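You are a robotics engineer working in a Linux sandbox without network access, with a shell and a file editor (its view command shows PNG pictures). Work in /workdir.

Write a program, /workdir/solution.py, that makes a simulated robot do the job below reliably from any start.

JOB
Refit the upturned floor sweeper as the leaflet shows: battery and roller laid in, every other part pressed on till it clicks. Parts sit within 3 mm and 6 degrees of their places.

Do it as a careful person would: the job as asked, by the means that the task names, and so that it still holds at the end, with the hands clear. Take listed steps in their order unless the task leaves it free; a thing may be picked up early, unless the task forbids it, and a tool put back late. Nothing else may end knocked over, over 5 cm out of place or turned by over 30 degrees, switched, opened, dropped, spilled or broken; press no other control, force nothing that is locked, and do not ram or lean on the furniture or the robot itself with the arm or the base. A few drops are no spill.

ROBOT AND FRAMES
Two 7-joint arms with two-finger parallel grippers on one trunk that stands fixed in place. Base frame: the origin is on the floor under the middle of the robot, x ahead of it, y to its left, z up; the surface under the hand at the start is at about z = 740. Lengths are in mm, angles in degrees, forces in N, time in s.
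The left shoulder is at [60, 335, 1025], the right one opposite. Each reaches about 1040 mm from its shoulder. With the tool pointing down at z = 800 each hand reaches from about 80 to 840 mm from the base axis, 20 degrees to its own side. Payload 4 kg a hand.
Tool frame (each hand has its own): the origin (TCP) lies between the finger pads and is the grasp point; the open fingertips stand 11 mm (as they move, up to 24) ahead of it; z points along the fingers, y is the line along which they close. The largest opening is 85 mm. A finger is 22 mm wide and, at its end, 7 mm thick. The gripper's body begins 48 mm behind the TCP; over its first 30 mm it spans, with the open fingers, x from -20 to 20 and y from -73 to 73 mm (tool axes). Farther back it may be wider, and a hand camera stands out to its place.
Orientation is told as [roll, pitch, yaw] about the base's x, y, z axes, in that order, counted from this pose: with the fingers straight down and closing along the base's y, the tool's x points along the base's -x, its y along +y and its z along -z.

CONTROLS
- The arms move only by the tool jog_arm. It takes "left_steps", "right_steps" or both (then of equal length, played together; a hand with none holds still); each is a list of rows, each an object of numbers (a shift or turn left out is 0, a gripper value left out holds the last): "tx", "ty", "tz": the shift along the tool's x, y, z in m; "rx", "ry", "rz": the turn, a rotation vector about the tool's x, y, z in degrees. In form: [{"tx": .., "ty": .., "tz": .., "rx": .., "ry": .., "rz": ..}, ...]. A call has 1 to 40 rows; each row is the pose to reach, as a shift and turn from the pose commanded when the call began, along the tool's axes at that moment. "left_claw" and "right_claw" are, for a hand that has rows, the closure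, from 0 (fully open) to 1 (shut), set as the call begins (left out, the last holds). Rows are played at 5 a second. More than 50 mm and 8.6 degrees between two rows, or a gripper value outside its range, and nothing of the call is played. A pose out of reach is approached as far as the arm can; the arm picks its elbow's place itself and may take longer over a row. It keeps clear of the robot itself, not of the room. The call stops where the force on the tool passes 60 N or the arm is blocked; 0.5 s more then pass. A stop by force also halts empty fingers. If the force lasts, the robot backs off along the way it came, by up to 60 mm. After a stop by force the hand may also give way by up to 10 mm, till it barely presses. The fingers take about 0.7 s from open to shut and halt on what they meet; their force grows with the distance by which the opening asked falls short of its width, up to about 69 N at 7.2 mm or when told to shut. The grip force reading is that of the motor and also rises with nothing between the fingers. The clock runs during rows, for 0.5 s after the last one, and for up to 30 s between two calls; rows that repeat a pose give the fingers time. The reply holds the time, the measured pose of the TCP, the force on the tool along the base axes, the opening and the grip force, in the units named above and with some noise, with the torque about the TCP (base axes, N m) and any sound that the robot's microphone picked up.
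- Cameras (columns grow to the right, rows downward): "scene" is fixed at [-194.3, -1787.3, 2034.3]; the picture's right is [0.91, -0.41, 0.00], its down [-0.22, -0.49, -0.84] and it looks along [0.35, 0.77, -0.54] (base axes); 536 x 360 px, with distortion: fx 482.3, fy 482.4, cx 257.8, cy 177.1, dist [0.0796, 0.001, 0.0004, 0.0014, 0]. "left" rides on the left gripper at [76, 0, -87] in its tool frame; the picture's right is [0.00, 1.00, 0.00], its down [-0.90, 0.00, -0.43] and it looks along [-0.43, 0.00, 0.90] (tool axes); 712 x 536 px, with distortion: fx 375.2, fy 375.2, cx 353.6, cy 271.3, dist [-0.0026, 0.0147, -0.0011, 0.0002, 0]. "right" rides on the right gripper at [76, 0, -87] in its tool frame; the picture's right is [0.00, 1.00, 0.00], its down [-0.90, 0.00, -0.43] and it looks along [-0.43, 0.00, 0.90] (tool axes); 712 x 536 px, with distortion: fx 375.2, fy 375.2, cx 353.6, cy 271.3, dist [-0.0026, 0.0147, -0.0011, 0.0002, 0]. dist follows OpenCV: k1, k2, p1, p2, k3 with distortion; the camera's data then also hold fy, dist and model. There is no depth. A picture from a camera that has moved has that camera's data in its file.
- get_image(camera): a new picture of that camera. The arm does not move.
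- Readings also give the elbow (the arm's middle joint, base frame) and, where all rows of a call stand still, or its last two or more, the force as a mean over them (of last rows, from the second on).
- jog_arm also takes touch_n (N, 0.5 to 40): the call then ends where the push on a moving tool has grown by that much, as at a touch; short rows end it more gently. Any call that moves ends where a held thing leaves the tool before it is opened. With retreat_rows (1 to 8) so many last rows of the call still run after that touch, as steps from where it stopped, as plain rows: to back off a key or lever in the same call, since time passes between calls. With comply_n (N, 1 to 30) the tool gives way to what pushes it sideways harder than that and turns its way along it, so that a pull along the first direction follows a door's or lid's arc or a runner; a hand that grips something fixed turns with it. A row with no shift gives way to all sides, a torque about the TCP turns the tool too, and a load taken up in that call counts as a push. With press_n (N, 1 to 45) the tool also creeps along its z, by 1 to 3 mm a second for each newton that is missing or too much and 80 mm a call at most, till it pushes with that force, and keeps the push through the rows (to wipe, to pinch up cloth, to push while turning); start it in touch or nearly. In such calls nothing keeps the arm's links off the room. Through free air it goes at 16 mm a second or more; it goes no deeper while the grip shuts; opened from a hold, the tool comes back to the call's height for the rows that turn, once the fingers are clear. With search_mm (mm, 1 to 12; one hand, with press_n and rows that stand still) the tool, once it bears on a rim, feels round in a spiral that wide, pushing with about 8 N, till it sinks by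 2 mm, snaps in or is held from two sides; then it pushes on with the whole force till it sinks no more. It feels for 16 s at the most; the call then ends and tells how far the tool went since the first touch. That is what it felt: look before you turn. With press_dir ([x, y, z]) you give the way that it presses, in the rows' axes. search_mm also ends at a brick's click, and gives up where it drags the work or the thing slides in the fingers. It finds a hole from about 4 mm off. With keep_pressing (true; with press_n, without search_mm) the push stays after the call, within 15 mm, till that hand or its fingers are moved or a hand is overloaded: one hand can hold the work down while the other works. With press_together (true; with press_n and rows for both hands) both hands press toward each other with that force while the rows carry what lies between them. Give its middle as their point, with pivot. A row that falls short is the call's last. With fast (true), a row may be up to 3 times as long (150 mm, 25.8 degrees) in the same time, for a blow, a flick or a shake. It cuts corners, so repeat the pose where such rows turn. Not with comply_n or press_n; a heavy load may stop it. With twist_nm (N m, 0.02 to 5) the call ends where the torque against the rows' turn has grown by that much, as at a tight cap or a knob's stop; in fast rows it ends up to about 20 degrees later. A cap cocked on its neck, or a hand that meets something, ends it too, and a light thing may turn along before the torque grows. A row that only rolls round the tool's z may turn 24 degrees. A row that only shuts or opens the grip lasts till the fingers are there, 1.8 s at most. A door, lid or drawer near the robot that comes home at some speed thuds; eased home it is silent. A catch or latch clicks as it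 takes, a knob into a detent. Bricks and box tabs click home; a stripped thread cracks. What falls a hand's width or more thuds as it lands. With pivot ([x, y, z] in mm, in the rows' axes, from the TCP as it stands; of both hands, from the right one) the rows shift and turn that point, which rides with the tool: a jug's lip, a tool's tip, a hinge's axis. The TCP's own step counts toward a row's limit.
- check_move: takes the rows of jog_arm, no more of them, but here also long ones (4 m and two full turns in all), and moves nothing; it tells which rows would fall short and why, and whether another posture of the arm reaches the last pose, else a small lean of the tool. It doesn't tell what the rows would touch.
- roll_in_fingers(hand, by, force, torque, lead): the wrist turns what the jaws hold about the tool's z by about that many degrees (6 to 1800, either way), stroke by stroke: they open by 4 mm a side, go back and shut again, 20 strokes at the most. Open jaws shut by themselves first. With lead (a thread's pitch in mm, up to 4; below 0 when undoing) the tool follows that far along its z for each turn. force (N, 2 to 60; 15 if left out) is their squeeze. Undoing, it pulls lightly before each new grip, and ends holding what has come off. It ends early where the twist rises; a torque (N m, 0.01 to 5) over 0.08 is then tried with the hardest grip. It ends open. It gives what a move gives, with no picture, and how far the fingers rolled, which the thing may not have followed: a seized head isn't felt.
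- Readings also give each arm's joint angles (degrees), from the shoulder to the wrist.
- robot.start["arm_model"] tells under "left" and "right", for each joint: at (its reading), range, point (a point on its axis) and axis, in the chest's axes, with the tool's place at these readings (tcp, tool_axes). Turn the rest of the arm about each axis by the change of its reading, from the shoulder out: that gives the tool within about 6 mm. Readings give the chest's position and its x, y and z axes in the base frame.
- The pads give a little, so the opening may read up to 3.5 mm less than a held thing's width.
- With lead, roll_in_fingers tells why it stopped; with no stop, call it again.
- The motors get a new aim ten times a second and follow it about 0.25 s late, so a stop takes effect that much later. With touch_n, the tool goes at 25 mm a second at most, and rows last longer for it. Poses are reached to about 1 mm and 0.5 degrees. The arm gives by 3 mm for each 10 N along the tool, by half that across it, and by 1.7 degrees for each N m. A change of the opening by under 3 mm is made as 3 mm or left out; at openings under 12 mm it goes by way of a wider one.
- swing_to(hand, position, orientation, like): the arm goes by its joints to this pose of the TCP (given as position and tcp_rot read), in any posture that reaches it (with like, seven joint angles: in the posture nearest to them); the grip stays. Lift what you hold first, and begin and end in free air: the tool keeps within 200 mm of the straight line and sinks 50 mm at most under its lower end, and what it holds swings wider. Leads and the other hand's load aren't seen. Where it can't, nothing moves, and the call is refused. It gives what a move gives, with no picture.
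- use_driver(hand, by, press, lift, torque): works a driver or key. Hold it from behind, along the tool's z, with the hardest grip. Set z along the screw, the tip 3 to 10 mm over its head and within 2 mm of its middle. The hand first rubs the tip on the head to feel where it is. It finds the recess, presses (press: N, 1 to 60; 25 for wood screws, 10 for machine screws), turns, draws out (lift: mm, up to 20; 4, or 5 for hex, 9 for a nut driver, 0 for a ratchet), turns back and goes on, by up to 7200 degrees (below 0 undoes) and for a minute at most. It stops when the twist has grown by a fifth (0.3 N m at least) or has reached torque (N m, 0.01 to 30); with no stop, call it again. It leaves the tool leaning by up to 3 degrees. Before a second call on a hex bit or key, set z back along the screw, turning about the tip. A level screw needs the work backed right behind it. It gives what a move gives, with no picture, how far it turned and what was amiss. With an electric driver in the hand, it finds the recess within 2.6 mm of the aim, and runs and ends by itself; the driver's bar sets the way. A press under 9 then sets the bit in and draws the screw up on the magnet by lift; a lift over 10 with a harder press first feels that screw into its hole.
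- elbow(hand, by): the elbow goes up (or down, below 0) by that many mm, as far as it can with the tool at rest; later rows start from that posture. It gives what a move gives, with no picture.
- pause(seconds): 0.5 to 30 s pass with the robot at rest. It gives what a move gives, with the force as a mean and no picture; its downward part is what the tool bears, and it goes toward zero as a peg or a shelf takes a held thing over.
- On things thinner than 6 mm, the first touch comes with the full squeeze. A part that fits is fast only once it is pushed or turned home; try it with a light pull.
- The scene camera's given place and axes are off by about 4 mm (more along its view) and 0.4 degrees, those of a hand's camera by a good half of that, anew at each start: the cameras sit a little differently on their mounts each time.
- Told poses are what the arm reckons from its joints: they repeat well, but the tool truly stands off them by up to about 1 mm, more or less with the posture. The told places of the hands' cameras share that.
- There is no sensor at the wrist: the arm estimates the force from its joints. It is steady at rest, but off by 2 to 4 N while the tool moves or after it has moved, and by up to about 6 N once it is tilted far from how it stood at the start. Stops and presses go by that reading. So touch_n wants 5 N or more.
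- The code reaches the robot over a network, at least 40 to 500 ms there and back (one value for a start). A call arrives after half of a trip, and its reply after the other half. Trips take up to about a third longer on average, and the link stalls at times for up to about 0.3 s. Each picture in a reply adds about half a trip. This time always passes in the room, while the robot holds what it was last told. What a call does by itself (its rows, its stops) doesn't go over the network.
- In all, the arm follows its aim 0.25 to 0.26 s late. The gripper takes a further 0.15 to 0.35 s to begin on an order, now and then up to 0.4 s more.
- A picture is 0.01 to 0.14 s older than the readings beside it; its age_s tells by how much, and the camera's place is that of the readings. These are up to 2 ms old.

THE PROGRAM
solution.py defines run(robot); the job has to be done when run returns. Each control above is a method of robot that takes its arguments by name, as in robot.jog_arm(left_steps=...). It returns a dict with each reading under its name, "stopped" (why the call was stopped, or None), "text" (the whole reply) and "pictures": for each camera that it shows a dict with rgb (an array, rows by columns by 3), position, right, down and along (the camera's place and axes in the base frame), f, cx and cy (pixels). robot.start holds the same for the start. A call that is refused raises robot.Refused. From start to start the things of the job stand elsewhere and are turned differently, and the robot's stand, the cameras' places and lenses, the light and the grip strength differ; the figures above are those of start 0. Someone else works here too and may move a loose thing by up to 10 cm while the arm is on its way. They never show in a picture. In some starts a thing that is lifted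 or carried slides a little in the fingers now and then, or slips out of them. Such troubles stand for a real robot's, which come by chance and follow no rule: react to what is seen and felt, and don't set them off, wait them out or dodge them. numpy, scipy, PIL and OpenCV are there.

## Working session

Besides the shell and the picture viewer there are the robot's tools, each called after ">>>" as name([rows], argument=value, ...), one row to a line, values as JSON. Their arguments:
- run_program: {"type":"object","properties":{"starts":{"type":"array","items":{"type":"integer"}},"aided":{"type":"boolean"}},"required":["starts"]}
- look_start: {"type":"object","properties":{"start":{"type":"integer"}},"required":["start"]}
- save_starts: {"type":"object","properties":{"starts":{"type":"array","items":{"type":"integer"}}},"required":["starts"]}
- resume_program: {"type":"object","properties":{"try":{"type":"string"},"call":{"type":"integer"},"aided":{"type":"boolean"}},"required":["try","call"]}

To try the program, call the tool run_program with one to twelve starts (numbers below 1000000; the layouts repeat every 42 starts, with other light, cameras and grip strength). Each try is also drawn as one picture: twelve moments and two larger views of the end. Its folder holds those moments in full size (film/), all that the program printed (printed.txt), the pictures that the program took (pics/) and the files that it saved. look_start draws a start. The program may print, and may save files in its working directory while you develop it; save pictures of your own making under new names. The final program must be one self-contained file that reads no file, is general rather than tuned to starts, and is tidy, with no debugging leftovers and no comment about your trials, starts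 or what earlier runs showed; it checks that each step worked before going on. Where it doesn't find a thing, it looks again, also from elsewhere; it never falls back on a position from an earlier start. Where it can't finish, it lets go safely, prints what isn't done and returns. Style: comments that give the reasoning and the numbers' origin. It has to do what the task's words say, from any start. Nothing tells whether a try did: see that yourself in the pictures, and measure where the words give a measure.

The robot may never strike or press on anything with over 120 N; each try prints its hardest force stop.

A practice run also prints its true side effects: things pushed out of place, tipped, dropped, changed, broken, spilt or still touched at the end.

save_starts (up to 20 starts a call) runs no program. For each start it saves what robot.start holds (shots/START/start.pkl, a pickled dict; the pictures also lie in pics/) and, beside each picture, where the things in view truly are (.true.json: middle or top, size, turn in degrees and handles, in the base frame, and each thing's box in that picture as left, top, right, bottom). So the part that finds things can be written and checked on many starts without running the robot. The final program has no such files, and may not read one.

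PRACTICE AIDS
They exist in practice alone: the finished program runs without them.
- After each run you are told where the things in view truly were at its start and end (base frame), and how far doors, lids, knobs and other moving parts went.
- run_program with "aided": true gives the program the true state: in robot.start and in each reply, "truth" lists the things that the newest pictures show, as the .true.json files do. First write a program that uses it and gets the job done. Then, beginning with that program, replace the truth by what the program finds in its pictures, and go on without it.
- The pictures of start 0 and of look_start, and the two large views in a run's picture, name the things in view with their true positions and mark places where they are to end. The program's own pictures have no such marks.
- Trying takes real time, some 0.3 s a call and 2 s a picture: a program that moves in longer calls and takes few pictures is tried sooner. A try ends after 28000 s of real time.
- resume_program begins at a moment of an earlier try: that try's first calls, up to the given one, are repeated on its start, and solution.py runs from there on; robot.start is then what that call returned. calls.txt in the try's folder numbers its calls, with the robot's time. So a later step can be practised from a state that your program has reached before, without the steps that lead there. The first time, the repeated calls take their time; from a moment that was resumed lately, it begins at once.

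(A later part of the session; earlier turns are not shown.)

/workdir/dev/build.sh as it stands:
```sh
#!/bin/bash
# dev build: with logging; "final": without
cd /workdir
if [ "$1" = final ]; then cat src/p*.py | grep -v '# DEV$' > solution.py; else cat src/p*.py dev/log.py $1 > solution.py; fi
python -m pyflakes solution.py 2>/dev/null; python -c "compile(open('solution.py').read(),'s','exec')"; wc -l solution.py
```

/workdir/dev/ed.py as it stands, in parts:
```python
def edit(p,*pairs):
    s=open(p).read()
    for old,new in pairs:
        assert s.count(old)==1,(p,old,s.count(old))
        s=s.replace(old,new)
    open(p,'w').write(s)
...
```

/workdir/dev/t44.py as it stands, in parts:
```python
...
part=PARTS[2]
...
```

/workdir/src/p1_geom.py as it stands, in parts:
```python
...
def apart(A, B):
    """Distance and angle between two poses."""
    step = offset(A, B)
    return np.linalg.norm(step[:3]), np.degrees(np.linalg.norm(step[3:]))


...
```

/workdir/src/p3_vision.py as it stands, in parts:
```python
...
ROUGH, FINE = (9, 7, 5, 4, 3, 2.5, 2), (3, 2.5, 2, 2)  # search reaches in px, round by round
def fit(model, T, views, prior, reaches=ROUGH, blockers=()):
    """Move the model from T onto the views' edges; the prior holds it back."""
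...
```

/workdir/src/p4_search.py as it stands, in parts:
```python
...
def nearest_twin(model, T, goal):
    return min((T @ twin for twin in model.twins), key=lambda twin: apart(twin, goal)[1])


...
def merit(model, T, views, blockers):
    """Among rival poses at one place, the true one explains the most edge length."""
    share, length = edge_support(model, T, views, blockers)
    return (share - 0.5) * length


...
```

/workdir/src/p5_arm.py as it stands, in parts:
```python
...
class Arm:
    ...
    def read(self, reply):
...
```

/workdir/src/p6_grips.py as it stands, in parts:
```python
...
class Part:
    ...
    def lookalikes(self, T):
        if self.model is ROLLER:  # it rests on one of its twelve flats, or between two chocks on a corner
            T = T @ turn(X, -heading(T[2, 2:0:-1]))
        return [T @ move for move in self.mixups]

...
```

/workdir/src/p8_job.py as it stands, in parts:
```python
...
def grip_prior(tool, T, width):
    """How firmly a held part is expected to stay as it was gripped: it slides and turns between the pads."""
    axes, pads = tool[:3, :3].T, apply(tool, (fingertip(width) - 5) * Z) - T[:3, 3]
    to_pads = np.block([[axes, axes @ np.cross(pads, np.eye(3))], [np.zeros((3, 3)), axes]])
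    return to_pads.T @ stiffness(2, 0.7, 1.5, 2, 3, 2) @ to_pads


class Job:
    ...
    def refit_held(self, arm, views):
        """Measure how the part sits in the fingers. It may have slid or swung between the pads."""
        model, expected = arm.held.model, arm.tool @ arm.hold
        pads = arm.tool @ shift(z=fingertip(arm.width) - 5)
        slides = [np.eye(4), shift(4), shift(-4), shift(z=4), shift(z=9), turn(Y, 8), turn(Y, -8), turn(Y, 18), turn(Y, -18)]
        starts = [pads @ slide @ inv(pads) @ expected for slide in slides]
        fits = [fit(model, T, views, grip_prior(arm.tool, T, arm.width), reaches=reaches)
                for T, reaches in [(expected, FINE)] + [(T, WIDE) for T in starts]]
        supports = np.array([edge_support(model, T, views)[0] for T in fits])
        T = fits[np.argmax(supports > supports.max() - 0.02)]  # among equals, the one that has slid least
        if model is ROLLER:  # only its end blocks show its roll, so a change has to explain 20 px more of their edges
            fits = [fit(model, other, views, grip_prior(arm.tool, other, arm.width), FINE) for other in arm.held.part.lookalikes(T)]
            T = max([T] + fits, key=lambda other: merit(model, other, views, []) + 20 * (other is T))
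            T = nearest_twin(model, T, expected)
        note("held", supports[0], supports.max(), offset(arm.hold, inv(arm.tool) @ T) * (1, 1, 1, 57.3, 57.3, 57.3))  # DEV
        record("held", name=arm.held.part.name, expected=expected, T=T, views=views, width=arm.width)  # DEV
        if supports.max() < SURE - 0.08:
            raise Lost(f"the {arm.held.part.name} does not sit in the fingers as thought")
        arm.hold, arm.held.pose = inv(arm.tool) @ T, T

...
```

```bash
cd /workdir && cat src/p0_head.py src/p2_models.py src/p5_arm.py dev/t44.py dev/x5.py dev/mkx.py
```

```text
import functools
import itertools
import re
from contextlib import suppress
from dataclasses import dataclass, field

import cv2
import numpy as np
from scipy.linalg import block_diag
from scipy.spatial import ConvexHull
from scipy.spatial.transform import Rotation


# ----------------------------------------------------------------------------
# The things of the job, as measured in close pictures from several sides.
# ----------------------------------------------------------------------------
def rounded_slab(x, half_y, z, radius):
    """Corners of a slab that spans the range x, with its upright edges rounded."""
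    arc = np.radians(np.arange(0, 91, 30))
    return np.array([(end + sx * radius * (np.cos(a) - 1), sy * (half_y + radius * (np.sin(a) - 1)), h)
                     for end, sx in zip(x, (-1, 1)) for sy in (-1, 1) for a in arc for h in z])


def stem(radius, length):
    return lathe([(radius, 0), (radius, 3 - length), (radius - 1.4, -length)], 16)


def tuft(k):
    """The two pieces of a side brush's k-th arm, which rises by 7 degrees."""
    T = turn(Z, 90 + 120 * k) @ shift(z=5.5) @ turn(Y, 83)
    return [("teal", apply(T, lathe([(2, 11), (2, 25.5)], 12))),
            ("", apply(T, lathe([(1.3, 25.5), (4, 46)], 12) * (0.5, 1, 1)))]


def turns(count, axis=Z):
    return [turn(axis, 360 * k / count) for k in range(count)]


ALONG_X = turn(Y, 90)
AXLE = shift(z=33) @ ALONG_X

BATTERY = Model([("blue", box(36, 19, (0, 26), 2.5)), ("white", box(15, 4, (26, 35.5)))], turns(2))
COVER = Model([("grey", box(36, 19, (-6, 0), 2.0)), ("grey", box(43, 25, (0, 3), 0.8, 0.8)),
               ("grey", box(19, 5.7, (2, 12.8), head=0.8))], turns(2), peg=6)
ROLLER = Model([("orange", apply(ALONG_X, lathe([(16.7, -69), (16.7, 69)], 24))),
                ("grey", box((69, 79), 14, (-8, 8))), ("grey", box((-79, -69), 14, (-8, 8)))],
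               [a @ b for a in turns(2) for b in turns(2, X)])
GUARD = Model([("teal", apply(T, corners)) for T in turns(2) for corners in (
    box(71, (18.5, 28.5), (0, 9)),
    np.vstack([rounded_slab((75, 85), 28.5, (0, 9), 4), box((71, 75), 28.5, (0, 9))]),
    stem(3, 7) + (55, 24.5, 0))], turns(2), peg=7)
DRIVE = Model([("grey", box(21, 43, (0, 35), 3.0)),
               ("grey", apply(AXLE, lathe([(26, -9.5), (28, -7.5), (28, 7.5), (26, 9.5)]))),
               ("grey", apply(AXLE, lathe([(18.5, -10), (18.5, 10)])))], turns(2))
CASTOR = Model([("grey", lathe([(17, 0), (17, 11.5)])),
                ("white", lathe([(13 * np.cos(a), 11 + 13 * np.sin(a)) for a in np.radians([0, 18, 36, 54, 71, 88])], 20)),
                ("grey", stem(4, 14))], turns(24), [circle(0, 0, 13.1) + 11.5 * Z], peg=14, spacing=2.0)
BRUSH = Model([("teal", lathe([(12.7, 0), (12.7, 12)])), ("grey", stem(4, 10))] + tuft(0) + tuft(1) + tuft(2),
              turns(3), peg=10, spacing=2.0)

# The sweeper's frame lies in the middle of its upturned floor, with y toward the castor.
SWEEPER_RADIUS, SWEEPER_HEIGHT = 150.0, 70.0
TROUGH = np.array([(sx * x, -14 + sx * y, 0) for sx in (1, -1)
                   for x, y in ((70.5, -20), (70.5, -14.5), (79.5, -14.5), (79.5, 14.5), (70.5, 14.5), (70.5, 20))])
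WELLS = [(rectangle(0, 60, 36.5, 19.5), 42), (rectangle(0, -14, 79.5, 14.5), 16), (rectangle(0, -14, 70.5, 20), 29),
         (rectangle(113, 0, 21.5, 43.5), 35), (rectangle(-113, 0, 21.5, 43.5), 35)]  # outline, depth


class Sweeper(Model):
    hollows = Solid([np.vstack([outline + 3 * Z, outline - depth * Z]) for outline, depth in WELLS])

    def hides(self, points, eye, grow=-0.2):
        """What lies in a well shows through its mouth."""
        mouth = points + (eye - points) * (points[:, 2:] / (points[:, 2:] - eye[2])).clip(0)
        shows = (self.hollows.distance(points) < 1) & (self.hollows.distance(mouth) < 0.3)
        return super().hides(points, eye, grow) & ~shows


SWEEPER = Sweeper(
    [("white", lathe([(SWEEPER_RADIUS, 0), (SWEEPER_RADIUS, -SWEEPER_HEIGHT)], 48))], turns(1),
    [circle(0, 0, SWEEPER_RADIUS), circle(0, 121, 4.5), rectangle(0, 60, 36.5, 19.5), TROUGH,
     rectangle(0, -92, 52, 27.5), circle(55, 10.5, 3.5), circle(-55, -38.5, 3.5)]
    + [line for s in (-1, 1) for line in (
        rectangle(113 * s, 0, 21.5, 43.5), rectangle(42 * s, 120, 9, 6), rectangle(122 * s, 66, 4, 7),
        circle(90 * s, 88, 11), circle(90 * s, 88, 7.5), circle(90 * s, 88, 4.5),
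        circle(60 * s, 45, 3), circle(122 * s, -60, 3), circle(85 * s, -100, 3))],
    spacing=4.0, edges=False)
BOARD = Model([("wood", rounded_slab((-100, 100), 145, (0, 18), 10))], turns(2), spacing=8.0)
LEAFLET = Model([("white", np.array([(x, y, z) for x in (-210, 210) for y, z in ((-96, 0), (96, 0), (0, 265))]))],
                turns(2), spacing=8.0)
TABLE = 740.0


# ----------------------------------------------------------------------------
# The hand, in the tool's frame, measured with the other hand's camera.
# ----------------------------------------------------------------------------
OPENING = 85.0


def fingertip(width):
    """How far the fingertips stand ahead of the TCP.

    The fingers swing on 57.5 mm links, which gives the stated 11 mm (open) to 24 mm (shut).
    """
    return np.sqrt(57.5 ** 2 - (width / 2 - 5.5) ** 2) - 33.0


def finger_pieces(width):
    w, tip = width / 2, fingertip(width)
    knuckle = np.array([(58 + 6 * w / 42.5, -64 - 23 * w / 42.5)])  # the outer link's upper end

    def link(half_x, ends, thick):
        return np.array([(x, y + dy, z + dz) for x in (-half_x, half_x) for y, z in ends
                         for dy in (-thick, thick) for dz in (-thick, thick)])

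    one = [box(11, (w, w + 7), (tip - 38, tip)),
           box(8, (w + 7, w + 13), (tip - 38, tip - 6)),
           link(14, [(w + 7, tip - 45), (w + 23, tip - 50)], 7),
           link(14, [(w + 23, tip - 50), knuckle[0]], 7),
           link(19, [(w + 8, tip - 47), (13, -80)], 6)]
    return [corners * (1, side, 1) for side in (1, -1) for corners in one]


HAND_PIECES = [np.vstack([box(20, 22, (-100, -48)), box(20, 42, (-100, -80))]),  # palm
               lathe([(39, -100), (39, -240)], 12),                              # gripper body and wrist
               box((-57, -33), 19, (-125, -82)),                                 # box on its back
               np.vstack([box((62, 97), 15, (-118, -84)), box((35, 40), 8, (-130, -115))]),  # hand camera
               box((35, 80), 48, (-176, -134)),                                  # the wrist's own camera
               lathe([(52, -240), (52, -355)], 12)]


@functools.cache
def hand_solid(width, pieces=len(HAND_PIECES)):
    return Solid(finger_pieces(width) + HAND_PIECES[:pieces])


# ----------------------------------------------------------------------------
# One arm: what it can reach, and its moves.
# ----------------------------------------------------------------------------
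class Trouble(Exception):
    """A step did not go as planned."""


def lean(axis):
    """The tool pointing along the axis, with no spin."""
    return swing(-Z, axis) @ DOWN


def spin(T):
    """The tool's yaw once it is swung back to point straight down."""
    return heading((swing(T[:3, 2], -Z) @ T @ DOWN)[:3, 0])


def between(A, B, spun, step=40.0, bow=0 * X):
    """Poses from A to B, within a row's limits (50 mm, 8.6 degrees), spinning by `spun` and bowed by a vector."""
    turned = abs(spun) + 1.3 * angle(A[:3, 2], B[:3, 2])
    count = int(np.ceil(max(1, (apart(A, B)[0] + 2 * np.linalg.norm(bow)) / step, turned / 7.5)))
    return [shift(*(A + t * (B - A))[:3, 3] + 4 * t * (1 - t) * bow) @ lean((A + t * (B - A))[:3, 2]) @ turn(-Z, spin(A) + t * spun)
            for t in np.arange(1, count + 1) / count]


def straight(A, B, step=40.0):
    return between(A, B, wrap(spin(B) - spin(A)), step)


class Arm:
    def __init__(self, robot, side):
        self.robot, self.side, self.sign = robot, side, 1 if side == "left" else -1
        model = robot.start["arm_model"][side]
        shoulder, elbow, wrist = np.array(model["point"])[1::2]
        self.shoulder = shoulder + robot.start["chest position"]
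        self.upper, self.fore, self.hand = np.linalg.norm(np.diff([shoulder, elbow, wrist, model["tcp"]], axis=0), axis=1)
        self.limits = np.array(model["range"])[:, 1]
        self.sounds = []
        self.read(robot.start)
        self.camera = Camera(robot.start["pictures"][side], self.tool)
        self.aim, self.first_joints = self.tool, self.joints
        self.held = self.hold = None  # the thing in its fingers, and that thing's pose in the tool's frame

    def read(self, reply):
        def reading(name):
            return np.array(reply[f"{self.side}_{name}"], float)

        turned = Rotation.from_euler("xyz", reading("tcp_rot"), degrees=True).as_matrix()
        self.tool = pose(reading("position"), turned) @ DOWN
        self.width, self.force, self.elbow = float(reading("width")), reading("contact_force"), reading("elbow")
        self.joints = reading("joint angles")
        self.roll = self.joints[4] + self.joints[6]
        self.reply = reply
        self.sounds += re.findall(r"\w+", str(reply.get("heard", "")))

    def command(self, control, **arguments):
        try:
            self.read(control(**arguments))
        except self.robot.Refused as refusal:
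            raise Trouble(f"the {self.side} arm refused a move: {refusal}") from None

    def posture(self, tools):
        """For tool poses: the least angle left to a joint's limit, and the wrist's roll.

        The arm picks its elbow's place itself, and can be relied on to find one 5 to 35 degrees
        outward of straight up. The roll is the sum of joints 5 and 7.
        """
        reach = tools[:, :3, 3] - self.hand * tools[:, :3, 2] - self.shoulder
        span, line = np.linalg.norm(reach, axis=1, keepdims=True), unit(reach)
        foot = (self.upper ** 2 - self.fore ** 2 + span ** 2) / (2 * span)
        height = np.sqrt((self.upper ** 2 - foot ** 2).clip(1e-6))
        up = unit(Z - line[:, 2:] * line)
        out = np.radians([5, 20, 35])[:, None, None]
        elbow = foot * line + height * (np.cos(out) * up + np.sin(out) * self.sign * np.cross(up, line))
        fore = unit(reach - elbow)
        hinge = unit(np.cross(elbow, fore))
        wrist = np.stack([np.cross(hinge, fore), hinge, fore], 2) @ (tools[:, :3, :3] * (-1, -1, 1))
        j4, j6 = np.degrees(np.arccos(np.clip([(unit(elbow) * fore).sum(2), wrist[..., 2, 2]], -1, 1)))
        j5 = self.sign * np.degrees(np.arctan2(wrist[..., 1, 2], wrist[..., 0, 2]))
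        j7 = self.sign * np.degrees(np.arctan2(wrist[..., 2, 1], -wrist[..., 2, 0]))
        # The elbow is kept 15 degrees bent, and the wrist off its straight and its folded-back postures.
        margin = np.min([self.limits[3] - j4, j4 - 15, self.limits[5] - j6, j6, 115 - abs(j5),
                         self.limits[6] - abs(j7)], axis=0) - [[5], [0], [5]]
        best = margin.argmax(0), np.arange(len(tools))
        return margin[best], (j5 + j7)[best]

    def upright(self, tool):
        """The pose with the tool pointing down, or leaning outward as far as its reach needs."""
        outward = unit((tool[:3, 3] - self.shoulder) * (1, 1, 0))
        tools = np.array([shift(*tool[:3, 3]) @ lean(slope * outward - Z) @ turn(-Z, spin(tool)) for slope in (0, 0.2, 0.4, 0.7)])
        return tools[self.posture(tools)[0].clip(None, 15).argmax()]

    def ways_to(self, goal):
        """Paths to the goal: straight or bowed toward the shoulder, and also by way of upright poses.

        Between two leaning poses the wrist could straighten and flip over. Each path spins the way
        that keeps the last joint off its stops.
        """
        inward = unit((self.shoulder - (self.tool + goal)[:3, 3] / 2) * (1, 1, 0)) * min(apart(self.tool, goal)[0], 500)
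        for first, last in (self.tool, goal), (self.upright(self.tool), self.upright(goal)):
            rolls = self.posture(np.array([self.tool, first, last]))[1]
            wanted = self.sign * (self.roll - rolls[0] + rolls[1] - rolls[2])
            for bow in 0, 0.16, 0.32:
                middle = between(first, last, wanted + wrap(spin(last) - spin(first) - wanted), 30, bow * inward)
                yield middle if first is self.tool else straight(self.tool, first) + middle + straight(last, goal)

    def rows(self, path):
        """Rows for a path. They count from the measured pose, so the arm's steady error cancels."""
        axes = self.aim[:3, :3]
        steps = [np.r_[s[:3] @ axes / 1000, np.degrees(s[3:] @ axes)] for s in (offset(self.tool, T) for T in path)]
        return [dict(zip(("tx", "ty", "tz", "rx", "ry", "rz"), map(float, step))) for step in steps]

    def jog(self, path, width=None, **options):
        """Play a path, with the fingers set to a width. False if something stopped it."""
        if width is not None:
            options[f"{self.side}_claw"] = float(np.clip(1 - width / OPENING, 0, 1))
        if "press_dir" in options:
            options["press_dir"] = [float(v) for v in options["press_dir"] @ self.aim[:3, :3]]
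        while path:
            # A call takes 40 rows, and a row's turn has to stay under a half turn.
            count = len(list(itertools.takewhile(lambda T: apart(self.tool, T)[1] < 165, path[:40])))
            aim = nudged(self.aim, offset(self.tool, path[count - 1]))
            self.command(self.robot.jog_arm, **{f"{self.side}_steps": self.rows(path[:count])}, **options)
            gap = apart(self.tool, path[count - 1])
            short = gap[0] > 12 or gap[1] > 4
            dropped = short or self.reply["stopped"] or "press_n" in options or any("arm can" in key for key in self.reply)
            self.aim = self.tool if dropped else aim  # after such calls the robot, too, counts from where it stands
            if self.reply["stopped"] or (short and "press_n" not in options):
                return False
            path = path[count:]
        return True

    def swing(self, goal):
        """Go by the joints to a pose, in a posture like the first one."""
        angles = Rotation.from_matrix((goal @ DOWN)[:3, :3]).as_euler("xyz", degrees=True)
        self.command(self.robot.swing_to, hand=self.side, position=goal[:3, 3].tolist(), orientation=angles.tolist(),
                     like=self.first_joints.tolist())
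        self.aim = self.tool

    def look(self):
        picture = self.robot.get_image(camera=self.side)["pictures"][self.side]
        view = View(picture, self.camera, self.width)
        view.n = self.robot._n  # DEV
        self.tool = view.tool  # newer than the last reading, and the arm has settled meanwhile
        return view
# roller roll: before the pick and in the hand
exec(open('/workdir/dev/tools.py').read())
import re
class A: pass
part=PARTS[2]
def rl(T): return round(wrap(2*heading(T[2,2:0:-1]))/2)
for d in sorted(glob.glob('/workdir/runs/01[689]*'))[int(sys.argv[1])::2]:
    run=d.split('/')[-1]
    try: R=recs(run)
    except Exception: continue
    out=[]
    L=open(d+'/log.txt').read().splitlines(); n=0
    held=[(n,k) for kind,n,k in R if kind=='held' and k.get('name')=='roller']
    if not held: continue
    st=pickle.load(open(f'{d}/start.pkl','rb')); cams={}
    for kind,n,k in R:
        for v in k.get('views',[]):
            side=pickle.load(open(f'{d}/v{v["n"]}.pkl','rb'))[0]
            if side not in cams: c=cams[side]=Camera(st['pictures'][side],tool_of(st,side)); c.error=v['error']; c.white=v['white']
        if len(cams)==2: break
    for i,l in enumerate(L):
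        m=re.match(r'(\d+) get_image',l)
        if m: n=int(m[1])
        if l.startswith('# refit roller 0') and L[i-1].startswith(f'{n} get'):
            side,p,tr=pickle.load(open(f'{d}/v{n}.pkl','rb')); tr=[t for t in tr if t['name']=='brush roller'][0]
            v=[float(x) for x in re.findall(r'-?\d+\.?\d*',l)]; T=rpy(v[1:4],v[4:7])
            sc=Scene(); th=sc.parts[2]; th.pose=T
            r,F=sc.best_fit(th,[T@turn(X,11)],[View(p,cams[side],85)],close=True)
            out.append(f"{n}: {rl(F)}/{tr['tilt']}")
    for n,k in held[:2]:
        V=rviews(run,k); arm=A(); arm.tool=V[0].tool; arm.width=k['width']; arm.hold=inv(arm.tool)@k['expected']; arm.held=Thing(ROLLER,part)
        res=[]
        for e in (0,18,-30):
            arm.hold=inv(arm.tool)@k['expected']@turn(X,e); Job.refit_held(None,arm,V); res.append(rl(arm.held.pose))
        out.append(f"[h{n}: {res}/{truth_of(V[0],'roller',k['T'])['tilt']}]")
    print(run,' '.join(out),flush=True)
def run(robot):
    job=resumed(robot); arm=[a for a in job.arms if a.held][0]; thing=arm.held; sw=job.scene.sweeper
    place=inv(sw.pose)@job.handiest(arm,[sw.pose@shift(z=11)@thing.part.seats[0]])
    for dx,dy,dyaw in ((0,0,0),(1.2,0,0),(-1.2,0,0),(0,1.2,0),(0,-1.2,0),(1,1,0),(-1,-1,0),(0,0,0.7),(0,0,-0.7)):
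        goal=job.line_up(arm,shift(dx,dy)@place@turn(Z,dyaw)); above=arm.tool
        job.corner_in(arm,shift(z=-11)@goal); F=arm.force
        d=job.lower(arm,goal)
        print(dx,dy,dyaw,'down',round(d,1),'F',F,arm.force,_fmt(sw.pose),_fmt(inv(arm.tool)@thing.pose))
        for _ in range(2): job.move(arm, straight(arm.tool, shift(*(above - arm.tool)[2, 3] * Z) @ arm.tool, 5))
# usage: mkx.py RUN CALL SEATED body.py -> tmp/x.py with a rebuilt job state (practice experiments only)
exec(open('/workdir/dev/tools.py').read())
import base64,re,os
run,call,seated=sys.argv[1],int(sys.argv[2]),int(sys.argv[3])
cache=f'/workdir/tmp/state_{run}.pkl'
if not os.path.exists(cache):
    V,sc,tr,sv=runviews(run); sc.review(sv,WHOLE_TABLE,False)
    pickle.dump(([t.pose for t in sc.things],[np.float32(m) for m in sc.mat],[vars(v.camera) for v in sv[:2]]),open(cache,'wb'))
poses,mat,cams=pickle.load(open(cache,'rb'))
st=pickle.load(open(f'/workdir/runs/{run}/start.pkl','rb'))
start={k:v for k,v in st.items() if k not in('pictures','truth','text')}
start['pictures']={h:{k:v for k,v in p.items() if k!='rgb'} for h,p in st['pictures'].items()}
held=[(k['name'],inv(k['views'][0]['tool'])@k['T']) for kind,n,k in recs(run) if kind=='held' and n<=call][-1:]
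mat=(np.int16(mat[0][::3]),np.int16(mat[1][::3]))
import zlib
blob=base64.b64encode(zlib.compress(pickle.dumps((poses,mat,cams,start,held)))).decode()
open('/workdir/tmp/x.py','w').write(f'''
import base64,zlib
def resumed(robot):
    poses,mat,cams,start,held=pickle.loads(zlib.decompress(base64.b64decode("{blob}")))
    now=robot.start; robot=Logged(robot); robot.start=start; job=Job(robot)
    for arm,c in zip(job.arms,cams): vars(arm.camera).update(c); arm.read({{**start,**now}}); arm.aim=arm.tool; arm.sounds.clear()
    sc=job.scene; sc.mat=(np.float64(mat[0]),np.float64(mat[1]))
    for t,T in zip(sc.things,poses): t.pose=T
    for t in sc.parts[:{seated}]: t.seat=sc.free_seats(t.part)[0]; t.clicked=True
    for arm in job.arms:
        if arm.width<80 and held: arm.held,arm.hold=sc.parts[{seated}],held[0][1]; arm.held.pose=arm.tool@arm.hold
    return job
'''+open(sys.argv[4]).read())
```

```bash
cd /workdir && cat src/p3_vision.py | sed -n 1,251p
```

```text
# ----------------------------------------------------------------------------
# Pictures, and fitting a model's edges to them.
# ----------------------------------------------------------------------------
# Shades of each colour, measured on the things under varied light and glare: the means, then
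# the spreads, of log(red / green), log(blue / green) and log(brightness / white).
SHADES = {
    "blue": [(-0.14, 0.17, -0.22, 0.08, 0.06, 0.20), (-0.46, 0.34, -0.50, 0.10, 0.05, 0.25)],
    "teal": [(-0.46, -0.01, -0.30, 0.15, 0.03, 0.20), (-0.42, -0.07, -0.65, 0.15, 0.06, 0.30)],
    "orange": [(0.40, -0.67, -0.40, 0.05, 0.11, 0.14), (0.51, -0.87, -0.70, 0.06, 0.10, 0.25)],
    "grey": [(0.00, 0.00, -0.70, 0.025, 0.025, 0.32), (0.07, -0.09, -1.30, 0.06, 0.07, 0.40)],
    "white": [(0.00, 0.00, 0.00, 0.025, 0.025, 0.10), (0.01, -0.01, -0.15, 0.03, 0.03, 0.14)],
    "wood": [(0.11, -0.19, -0.11, 0.025, 0.04, 0.12), (0.16, -0.30, -0.45, 0.035, 0.06, 0.30)],
    "mat": [(-0.08, -0.10, -0.52, 0.025, 0.028, 0.16), (-0.08, -0.14, -1.00, 0.05, 0.05, 0.45)],
}
COLOURS = list(SHADES)


def colour_chances(rgb, white):
    """For each pixel, the chance of each of COLOURS."""
    rgb = rgb / white + 0.02
    features = np.log([rgb[..., 0] / rgb[..., 1], rgb[..., 2] / rgb[..., 1], rgb.mean(-1)])
    likely = [sum((1 + sum(((f - m) / s) ** 2 for f, m, s in zip(features, shade[:3], shade[3:])) / 6) ** -4.5
                  / float(np.prod(shade[3:])) for shade in shades) for shades in SHADES.values()]  # Student's t
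    return np.stack(likely, -1) / (sum(likely) + 0.1)[..., None]


def slopes_of(rgb):
    """Slopes of brightness and two colour differences, and the brightness to judge them by."""
    mix = np.float32([[0.33, 0.34, 0.33], [1.1, -1.1, 0], [0.45, 0.45, -0.9]])
    image = cv2.transform(cv2.GaussianBlur(rgb, (0, 0), 0.8), mix)
    return (np.dstack([cv2.Sobel(image, cv2.CV_32F, *d, scale=0.125) for d in ((1, 0), (0, 1))]),
            cv2.GaussianBlur(image[..., 0], (0, 0), 2.0).clip(0, 0.9) + 0.1)


def packed(image, kind):
    """An image of values up to 1 as whole numbers, which take less memory."""
    return (image * np.iinfo(kind).max).round().astype(kind)


def sample(image, pixels):
    """The values of a packed image at the pixels."""
    grid = pixels.reshape(len(pixels), -1, 2).astype(np.float32)
    values = cv2.remap(image, grid, None, cv2.INTER_LINEAR, borderMode=cv2.BORDER_REPLICATE)
    return values.reshape(pixels.shape[:-1] + image.shape[2:]) / np.float32(np.iinfo(image.dtype).max)


def told_pose(picture):
    axes = np.array([picture["right"], picture["down"], picture["along"]]).T
    return pose(picture["position"], Rotation.from_matrix(axes).as_matrix())


class Camera:
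    """What is learnt about one hand camera: its place on the hand and its colour cast."""

    def __init__(self, picture, tool):
        # Its told place and the tool's reading differ steadily by about 1 mm. The hand is
        # steered by the reading, so pictures are placed by it too, through the stated mount.
        self.bias = shift(*apply(tool, np.array([75.8, 0, -87])) - picture["position"])
        self.mount = inv(tool) @ self.bias @ told_pose(picture)
        self.error = np.eye(4)
        self.white = np.ones(3, np.float32)

    def balance(self, views, floor=None):
        """Take the sweeper's floor for white: at the given points, or else the brightest broad area."""
        views = [view for view in views if view.camera is self]
        for view in views:
            view.plan = None
        if floor is None:
            pixels, band = np.vstack([view.rgb[::6, ::6].reshape(-1, 3) for view in views]) / np.float32(255), [93, 98]
        else:
            pixels, band = np.vstack([sample(view.rgb, view.pixels(floor))[view.sees(floor)] for view in views]), [50, 85]
        if len(pixels):
            low, high = np.percentile(pixels.min(1), band)
            self.white = np.median(pixels[(pixels.min(1) >= low) & (pixels.min(1) <= high)], axis=0)


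class View:
    """One picture, with the pose of the hand that took it and what blocks its sight."""

    def __init__(self, picture, camera, width):
        self.camera, self.told = camera, camera.bias @ told_pose(picture)
        self.tool = self.told @ inv(camera.mount)
        self.focal = np.array([picture["f"], picture.get("fy", picture["f"])])
        self.centre = np.array([picture["cx"], picture["cy"]])
        self.lens = np.array(picture.get("dist", np.zeros(5)), float)
        self.hands = [(hand_solid(round(width), 1), self.tool)]
        self.rgb = np.ascontiguousarray(picture["rgb"], np.uint8)
        self.size = np.array(self.rgb.shape[1::-1])
        slopes, brightness = slopes_of(self.rgb / np.float32(255))
        self.slopes, self.brightness = packed(slopes, np.int16), packed(brightness, np.uint8)
        # Most of a picture is plain, so the median slope measures the grain.
        self.grain = float(np.median(np.linalg.norm(slopes[::3, ::3, :3], axis=2)))
        self.plan = None  # its features as seen from straight above, once they are needed

    @property
    def frame(self):
        return self.told @ self.camera.error

    def move(self, T):
        """Correct the picture's place."""
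        self.told, self.hands[0] = T @ self.told, (self.hands[0][0], T @ self.tool)

    def project(self, points):
        """Pixels of points given in the camera's frame."""
        x, y = (points[:, :2] / np.maximum(points[:, 2:], 1.0)).clip(-1.5, 1.5).T
        k1, k2, p1, p2, k3 = self.lens
        r = x * x + y * y
        bulge = 1 + r * (k1 + r * (k2 + r * k3))
        return np.c_[x * bulge + 2 * p1 * x * y + p2 * (r + 2 * x * x),
                     y * bulge + 2 * p2 * x * y + p1 * (r + 2 * y * y)] * self.focal + self.centre

    def pixels(self, points):
        return self.project(apply(inv(self.frame), points))

    def sees(self, points, blockers=()):
        """Which points lie in the picture with no finger or other thing before them."""
        pixels, eye = self.pixels(points), self.frame[:3, 3]
        seen = ((pixels > 4) & (pixels < self.size - 5)).all(1) & ((points - eye) @ self.frame[:3, 2] > 20)
        for solid, T, grow in [(*hand, 1.5) for hand in self.hands] + [(*b, 0.5) for b in blockers]:
            back = inv(T)
            seen[seen] = ~solid.hides(apply(back, points[seen]), apply(back, eye), grow)
        return seen


class Outline:
    """The edge samples of a model that one view shows, and where the picture has them."""

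    def __init__(self, model, T, view, blockers):
        index = model.seen_edges(apply(inv(T), view.frame[:3, 3]))
        index = index[view.sees(apply(T, model.points[index]), blockers)]
        self.view, self.index = view, index
        self.points, self.steps = model.points[index], model.steps[index]

    def match(self, T, reach):
        """Look across each sample, up to `reach` pixels, for an edge that runs its way."""
        view = self.view
        local = inv(view.frame) @ T
        middle = view.project(apply(local, self.points))
        along = view.project(apply(local, self.points + self.steps)) - middle
        self.length = np.minimum(np.linalg.norm(along, axis=1), 8.0)
        along = unit(along)
        self.across = along[:, ::-1] * (1, -1)
        stride = 0.5 if reach < 4 else 1.0
        offsets = np.arange(-np.ceil(reach) - stride, np.ceil(reach) + 1.5 * stride, stride)
        line = middle[:, None] + offsets[:, None] * self.across[:, None]
        slopes = sum(sample(view.slopes, line + k * 0.3 * (self.length[:, None] * along)[:, None])
                     for k in (-1, 0, 1)) / 3
        over, lengthwise = (np.linalg.norm(slopes[..., :3] * d[:, None, :1] + slopes[..., 3:] * d[:, None, 1:], axis=2)
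                            for d in (self.across, along))
        contrast = (over - lengthwise - 1.2 * view.grain).clip(0)[:, 1:-1] / sample(view.brightness, line)[:, 1:-1]
        peak = (over[:, 1:-1] > over[:, :-2]) & (over[:, 1:-1] >= over[:, 2:])
        strength = peak * contrast / (contrast + 0.012)
        best = (strength * np.exp(-(offsets[1:-1] / reach) ** 2)).argmax(1)
        rows = np.arange(len(best))
        before, at, after = (over[rows, best + k] for k in range(3))
        self.gap = offsets[best + 1] + stride * (0.5 * (before - after) / (before - 2 * at + after - 1e-9)).clip(-1, 1)
        self.strength = strength[rows, best]
        self.found = middle + self.gap[:, None] * self.across

    def equations(self, T, scale):
        """Residuals, their weights, and their slopes by the model's and the camera's pose."""
        frame = self.view.frame
        world = apply(T, self.points)
        local = apply(inv(frame), world)
        residual = np.einsum("ij,ij->i", self.found - self.view.project(local), self.across)
        slope = np.c_[self.across, -np.einsum("ij,ij->i", self.across, local[:, :2] / local[:, 2:])]
        slope *= self.view.focal[0] / local[:, 2:]
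        in_world = slope @ frame[:3, :3].T
        # Neighbouring samples err alike: 25 px of edge count as one measurement good to 0.4 px.
        weight = self.strength ** 2 * self.length / 25 / 0.4 ** 2 / (1 + (residual / scale) ** 2) ** 2
        return (residual, weight, np.c_[in_world, np.cross(world - T[:3, 3], in_world)],
                -np.c_[slope, np.cross(local, slope)])


def outlines(model, T, views, blockers):
    return [o for o in (Outline(model, T, view, blockers) for view in views) if len(o.index) > 3]


def stiffness(*sigmas):
    """A prior's weights from its spreads in x, y, z (mm) and about them (degrees)."""
    return np.diag(1 / (np.array(sigmas, float) * np.r_[1, 1, 1, np.radians([1, 1, 1])]) ** 2)


FLAT = stiffness(10, 10, 0.1, 0.05, 0.05, 10)  # for a thing that lies flat on the ground
ROUGH, FINE = (9, 7, 5, 4, 3, 2.5, 2), (3, 2.5, 2, 2)  # search reaches in px, round by round


def fit(model, T, views, prior, reaches=ROUGH, blockers=()):
    """Move the model from T onto the views' edges; the prior holds it back."""
    anchor = T
    for count, reach in enumerate(reaches):
        if count % 2 == 0:
            seen = outlines(model, T, views, blockers)
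        for outline in seen:
            outline.match(T, reach)
        for _ in range(2):
            H, g = prior.copy(), prior @ offset(T, anchor)
            for outline in seen:
                residual, weight, J, _ = outline.equations(T, 0.6 * reach)
                H += J.T @ (J * weight[:, None])
                g += J.T @ (residual * weight)
            T = nudged(T, np.linalg.solve(H, g))
    return T


def edge_support(model, T, views, blockers=()):
    """The share of the visible edge length that the pictures confirm, and that length in px."""
    confirmed = total = 0.0
    for outline in outlines(model, T, views, blockers):
        outline.match(T, 2.5)
        confirmed += outline.length @ (outline.strength * np.exp(-0.5 * (outline.gap / 1.1) ** 2))
        total += outline.length.sum()
    return confirmed / (total + 20), total


def colour_support(model, T, views, blockers=()):
    """How well the model's visible surface has its own colours in the pictures, from 0 to 1."""
    chances = [0.0]
    for view in views:
        index = model.seen_patches(apply(inv(T), view.frame[:3, 3]))[::3]
        index = index[view.sees(apply(T, model.patches[index]), blockers)]
        if len(index):
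            seen = colour_chances(sample(view.rgb, view.pixels(apply(T, model.patches[index]))), view.camera.white)
            chances += [row[COLOURS.index(colour)] for row, colour in zip(seen, model.patch_colours[index])]
    return np.mean(chances)


def calibrate(model, T, views, prior, blockers=()):
    """Fit a model's pose and the cameras' errors on their mounts together."""
    cameras = list(dict.fromkeys(view.camera for view in views))
    mount = stiffness(2.5, 2.5, 2.5, 0.3, 0.3, 0.3)  # the stated size of these errors
    anchor = T
    for reach in ROUGH + FINE:
        seen = outlines(model, T, views, blockers)
        for outline in seen:
            outline.match(T, reach)
        for _ in range(2):
            H = block_diag(prior, *[mount] * len(cameras))
            g = H @ np.concatenate([offset(T, anchor)] + [offset(c.error, np.eye(4)) for c in cameras])
            for outline in seen:
                residual, weight, by_model, by_camera = outline.equations(T, 0.6 * reach)
                J = np.hstack([by_model] + [by_camera * (c is outline.view.camera) for c in cameras])
                H += J.T @ (J * weight[:, None])
                g += J.T @ (residual * weight)
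            steps = np.linalg.solve(H, g).reshape(-1, 6)
            T = nudged(T, steps[0])
            for camera, step in zip(cameras, steps[1:]):
                camera.error = camera.error @ nudged(np.eye(4), step)
    return T
```

```bash
cd /workdir && cat dev/log.py dev/sum.py dev/sh.sh dev/ed.py; ls runs | tail -30
```

```text
import pickle, time as _time
_LOG = []
def _fmt(a):
    if isinstance(a, np.ndarray) and a.shape == (4, 4):
        return f"<{np.round(a[:3,3],1).tolist()} {np.round(Rotation.from_matrix(a[:3,:3]).as_euler('xyz',degrees=True),1).tolist()}>"
    if isinstance(a, (np.ndarray, tuple)): return str(np.round(np.array(a, float), 1).tolist())
    if isinstance(a, (float, np.floating)): return f"{a:.2f}"
    return str(a)
def note(*a):
    if not _LOG: return
    _LOG[0].write("# " + " ".join(map(_fmt, a)) + "\n"); _LOG[0].flush()
_REC = []
def record(kind, views=None, **k):
    if not _LOG: return
    if views is not None: k.update(views=[dict(n=v.n, told=v.told, tool=v.tool, error=v.camera.error.copy(), white=v.camera.white.copy()) for v in views])
    _REC.append((kind, _LOG[1]._n, k)); pickle.dump(_REC, open("rec.pkl", "wb"))
class Logged:
    def __init__(self, robot):
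        self._r, self.start, self.Refused, self._n = robot, robot.start, robot.Refused, 0
        _LOG[:] = [open("log.txt", "w"), self]
        pickle.dump(robot.start, open("start.pkl", "wb"))
    def __getattr__(self, name):
        def call(**k):
            r = getattr(self._r, name)(**k); self._n += 1
            side = "left" if "left_steps" in k or k.get("camera") == "left" or k.get("hand") == "left" else "right"
            line = f"{self._n} {name} {side[0]} " + " ".join(f"{a}={len(v) if a.endswith('steps') else _fmt(tuple(v)) if isinstance(v, list) else _fmt(v)}" for a, v in k.items()).replace("left_", "").replace("right_", "")
            if side + "_position" in r:
                line += f" t={r['time']} p={r[side+'_position']} r={r[side+'_tcp_rot']} F={r[side+'_contact_force']} w={r[side+'_width']} j={[round(x) for x in r[side+'_joint angles'][3:]]}"
            extra = {a: v for a, v in r.items() if a not in self.start and a not in ("truth", "taken") and "allow a turn" not in a and "mean force" not in a}
            if r.get("stopped"): line += f" STOP {r['stopped']}"
            if extra: line += f" {extra}"
            if name == "check_move": line += r["text"]
            if name == "get_image":
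                pickle.dump((side, r["pictures"][side], r.get("truth")), open(f"v{self._n}.pkl", "wb"))
            if "search_mm" in k: line += " | " + " ".join(l for l in r["text"].splitlines() if not l.startswith(("left", "right_", "time", "chest", "right joints")))
            _LOG[0].write(line + "\n"); _LOG[0].flush()
            return r
        return call
import sys,re,glob
for d in sorted(glob.glob(f'/workdir/runs/{sys.argv[1]}*')):
    L=open(d+'/log.txt').read().splitlines(); print('==',d.split('/')[-1], open(d+'/printed.txt').read().strip()[-300:])
    n=0;line=''
    for l in L:
        m=re.match(r'(\d+) ',l)
        if m:
            n=m[1]
            h=re.search(r"'heard': '(.*?)'",l)
            if h: line+=f" [{h[1]}{'' if 'press_n' not in l else re.search('press_n=(..)',l)[1]}]"
            if 'STOP' in l and 'as was asked' not in l: line+=' STOP('+l.split('STOP')[1].split(':')[1][:45]+')'
            if 'arm can' in l: line+=' REACH'
            continue
        w=l.split()
        def nums(s): return [float(x) for x in re.findall(r'-?\d+\.?\d*',s)]
        if w[1]=='route':
            print(line); v=nums(l); line=f"{n:>3} {w[2][:5]}{w[3][:3] if w[3] not in('left','right') else ''} {'L' if ' left' in l else 'R'} w{v[0]:.0f} tilt({v[4]:.0f},{v[5]:.0f})"
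        elif w[1]=='held': v=nums(l); line+=f" h{max(v[:2]):.2f}"+(f"({','.join(f'{x:.0f}' for x in v[2:])})" if max(map(abs,v[2:5]))>2 or max(map(abs,v[5:]))>4 else '')
        elif w[1] in('down','searched'): v=nums(l); line+=f" {w[1][0]}{-v[2]:.1f}"
        elif w[1]=='state':
            v=nums(l)
            if max(map(abs,v[:2]))<15: line+=f" S({','.join(f'{x:.1f}' if i!=2 else f'{x:.0f}' for i,x in enumerate(v))})"
        elif w[1] in('TROUBLE','UNTANGLE'): line+=f' !{n}:'+l[10:70]
        elif w[1]=='sweeper' and nums(l)[0]<0.6: line+=f' sw{nums(l)[0]}'
        elif w[1]=='found' and int(n)>27: line+=' f('+l[8:40].split('<')[0]+')'
    print(line)
#!/bin/bash
# sh.sh run from to : compact log
sed -n "/^$2 /,/^$3 /p" /workdir/runs/$1/log.txt | sed -e 's/jog_arm //; s/steps=/n/; s/ el=[0-9]*//; s/, /,/g; s/press_dir=[^ ]* //; s/get_image . camera=.*/IMG/; s/stopped in row/row/; s/the force on the tool changed by as much as was asked.*/TOUCH/; s/ t=[0-9.]*//' | cut -c1-${4:-210}
def edit(p,*pairs):
    s=open(p).read()
    for old,new in pairs:
        assert s.count(old)==1,(p,old,s.count(old))
        s=s.replace(old,new)
    open(p,'w').write(s)
def cut(p,a,b,new):
    s=open(p).read(); i=s.index(a); j=s.index(b,i) if b else len(s); open(p,'w').write(s[:i]+new+s[j:])
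014_start5
015_start3
016_start0
016_start1
016_start10
016_start2
016_start3
016_start5
017_start3
018_start46
018_start48
018_start49
018_start50
018_start51
018_start55
018_start56
018_start59
018_start64
018_start69
018_start71
018_start72
019_start46
019_start48
019_start49
019_start50
019_start51
019_start55
019_start56
019_start64
020_start56
```

```bash
cd /workdir && python - <<'E'
exec(open('dev/ed.py').read())
edit('src/p8_job.py',("""            fits = [fit(model, other, views, grip_prior(arm.tool, other, arm.width), FINE) for other in arm.held.part.lookalikes(T)]
            T = max([T] + fits, key=lambda other: merit(model, other, views, []) + 20 * (other is T))
            T = nearest_twin(model, T, expected)
""","""            rolled = [nearest_twin(model, other, expected) for other in arm.held.part.lookalikes(T)]
            fits = [fit(model, other, views, grip_prior(arm.tool, other, arm.width), FINE)
                    for other in rolled if apart(other, expected)[1] < 27]
            T = max([T] + fits, key=lambda other: merit(model, other, views, []) + 20 * (other is T))
"""))
edit('dev/t44.py',("tr=[t for t in tr if t['name']=='brush roller'][0]","tr=([t for t in tr or [] if t['name']=='brush roller']+[{'tilt':None}])[0]"),("for e in (0,18,-30):","for e in (0,18,-22):"))
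E
sed -n 1,200p src/p1_geom.py | grep -n "def nearest_twin" -A6; grep -n "def nearest_twin" -A6 src/*.py; dev/build.sh; export OMP_NUM_THREADS=1; (python dev/t44.py 0 > tmp/o0.txt 2>&1 &  python dev/t44.py 1 > tmp/o1.txt 2>&1; wait); cat tmp/o0.txt tmp/o1.txt | cut -c1-200
```

```text
src/p4_search.py:196:def nearest_twin(model, T, goal):
src/p4_search.py-197-    return min((T @ twin for twin in model.twins), key=lambda twin: apart(twin, goal)[1])
src/p4_search.py-198-
src/p4_search.py-199-
src/p4_search.py-200-def alike(model, A, B, limit):
src/p4_search.py-201-    """Whether two poses of a model are within the limit of each other, in mm and in degrees."""
src/p4_search.py-202-    turned = np.einsum("ij,kij->k", A[:3, :3].T @ B[:3, :3], np.array(model.twins)[:, :3, :3]).max()  # 1 + 2 cos
1888 solution.py
016_start0 69: 0/0 [h76: [-2, -2, -2]/1]
016_start10 83: 0/0 [h90: [-3, -3, -3]/3] [h93: [0, 0, 0]/1]
016_start3 71: 1/15 [h79: [2, 2, 2]/3]
018_start56 77: 62/120 87: 30/150 127: 7/173 179: 89/90 189: -30/30 199: -31/30 [h95: [-3, 0, -1]/179] [h98: [-1, -1, -1]/178]
018_start71 109: -90/90 119: 31/30 [h126: [2, 2, 2]/2] [h129: [-2, -2, -12]/4]
019_start46 77: -1/180 [h85: [-19, -1, -22]/161]
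019_start49 79: 0/0 [h86: [1, 1, -22]/0]
019_start51 76: 0/0 [h83: [0, -1, -1]/1]
019_start56 86: 62/120 96: 30/150 [h103: [-1, 0, 0]/180] [h109: [1, 1, 1]/180]
016_start1 70: 0/0 [h78: [-2, -2, -2]/1] [h81: [-1, -1, -1]/1]
016_start2 72: 31/30 [h80: [0, 1, -9]/2]
016_start5 74: -30/150 84: -31/150 98: 1/None [h105: [-1, -2, -2]/179]
018_start59 127: -1/0 [h135: [-1, -1, -1]/0]
019_start48 81: 0/0 [h89: [-1, -1, -1]/0]
019_start50 101: 0/0 [h108: [2, 3, -1]/1] [h111: [0, 0, 0]/1]
019_start55 77: 30/30 [h84: [0, 0, 0]/3]
019_start64 76: 0/0 [h83: [-4, -3, -1]/2] [h86: [-1, -1, -1]/1]
```

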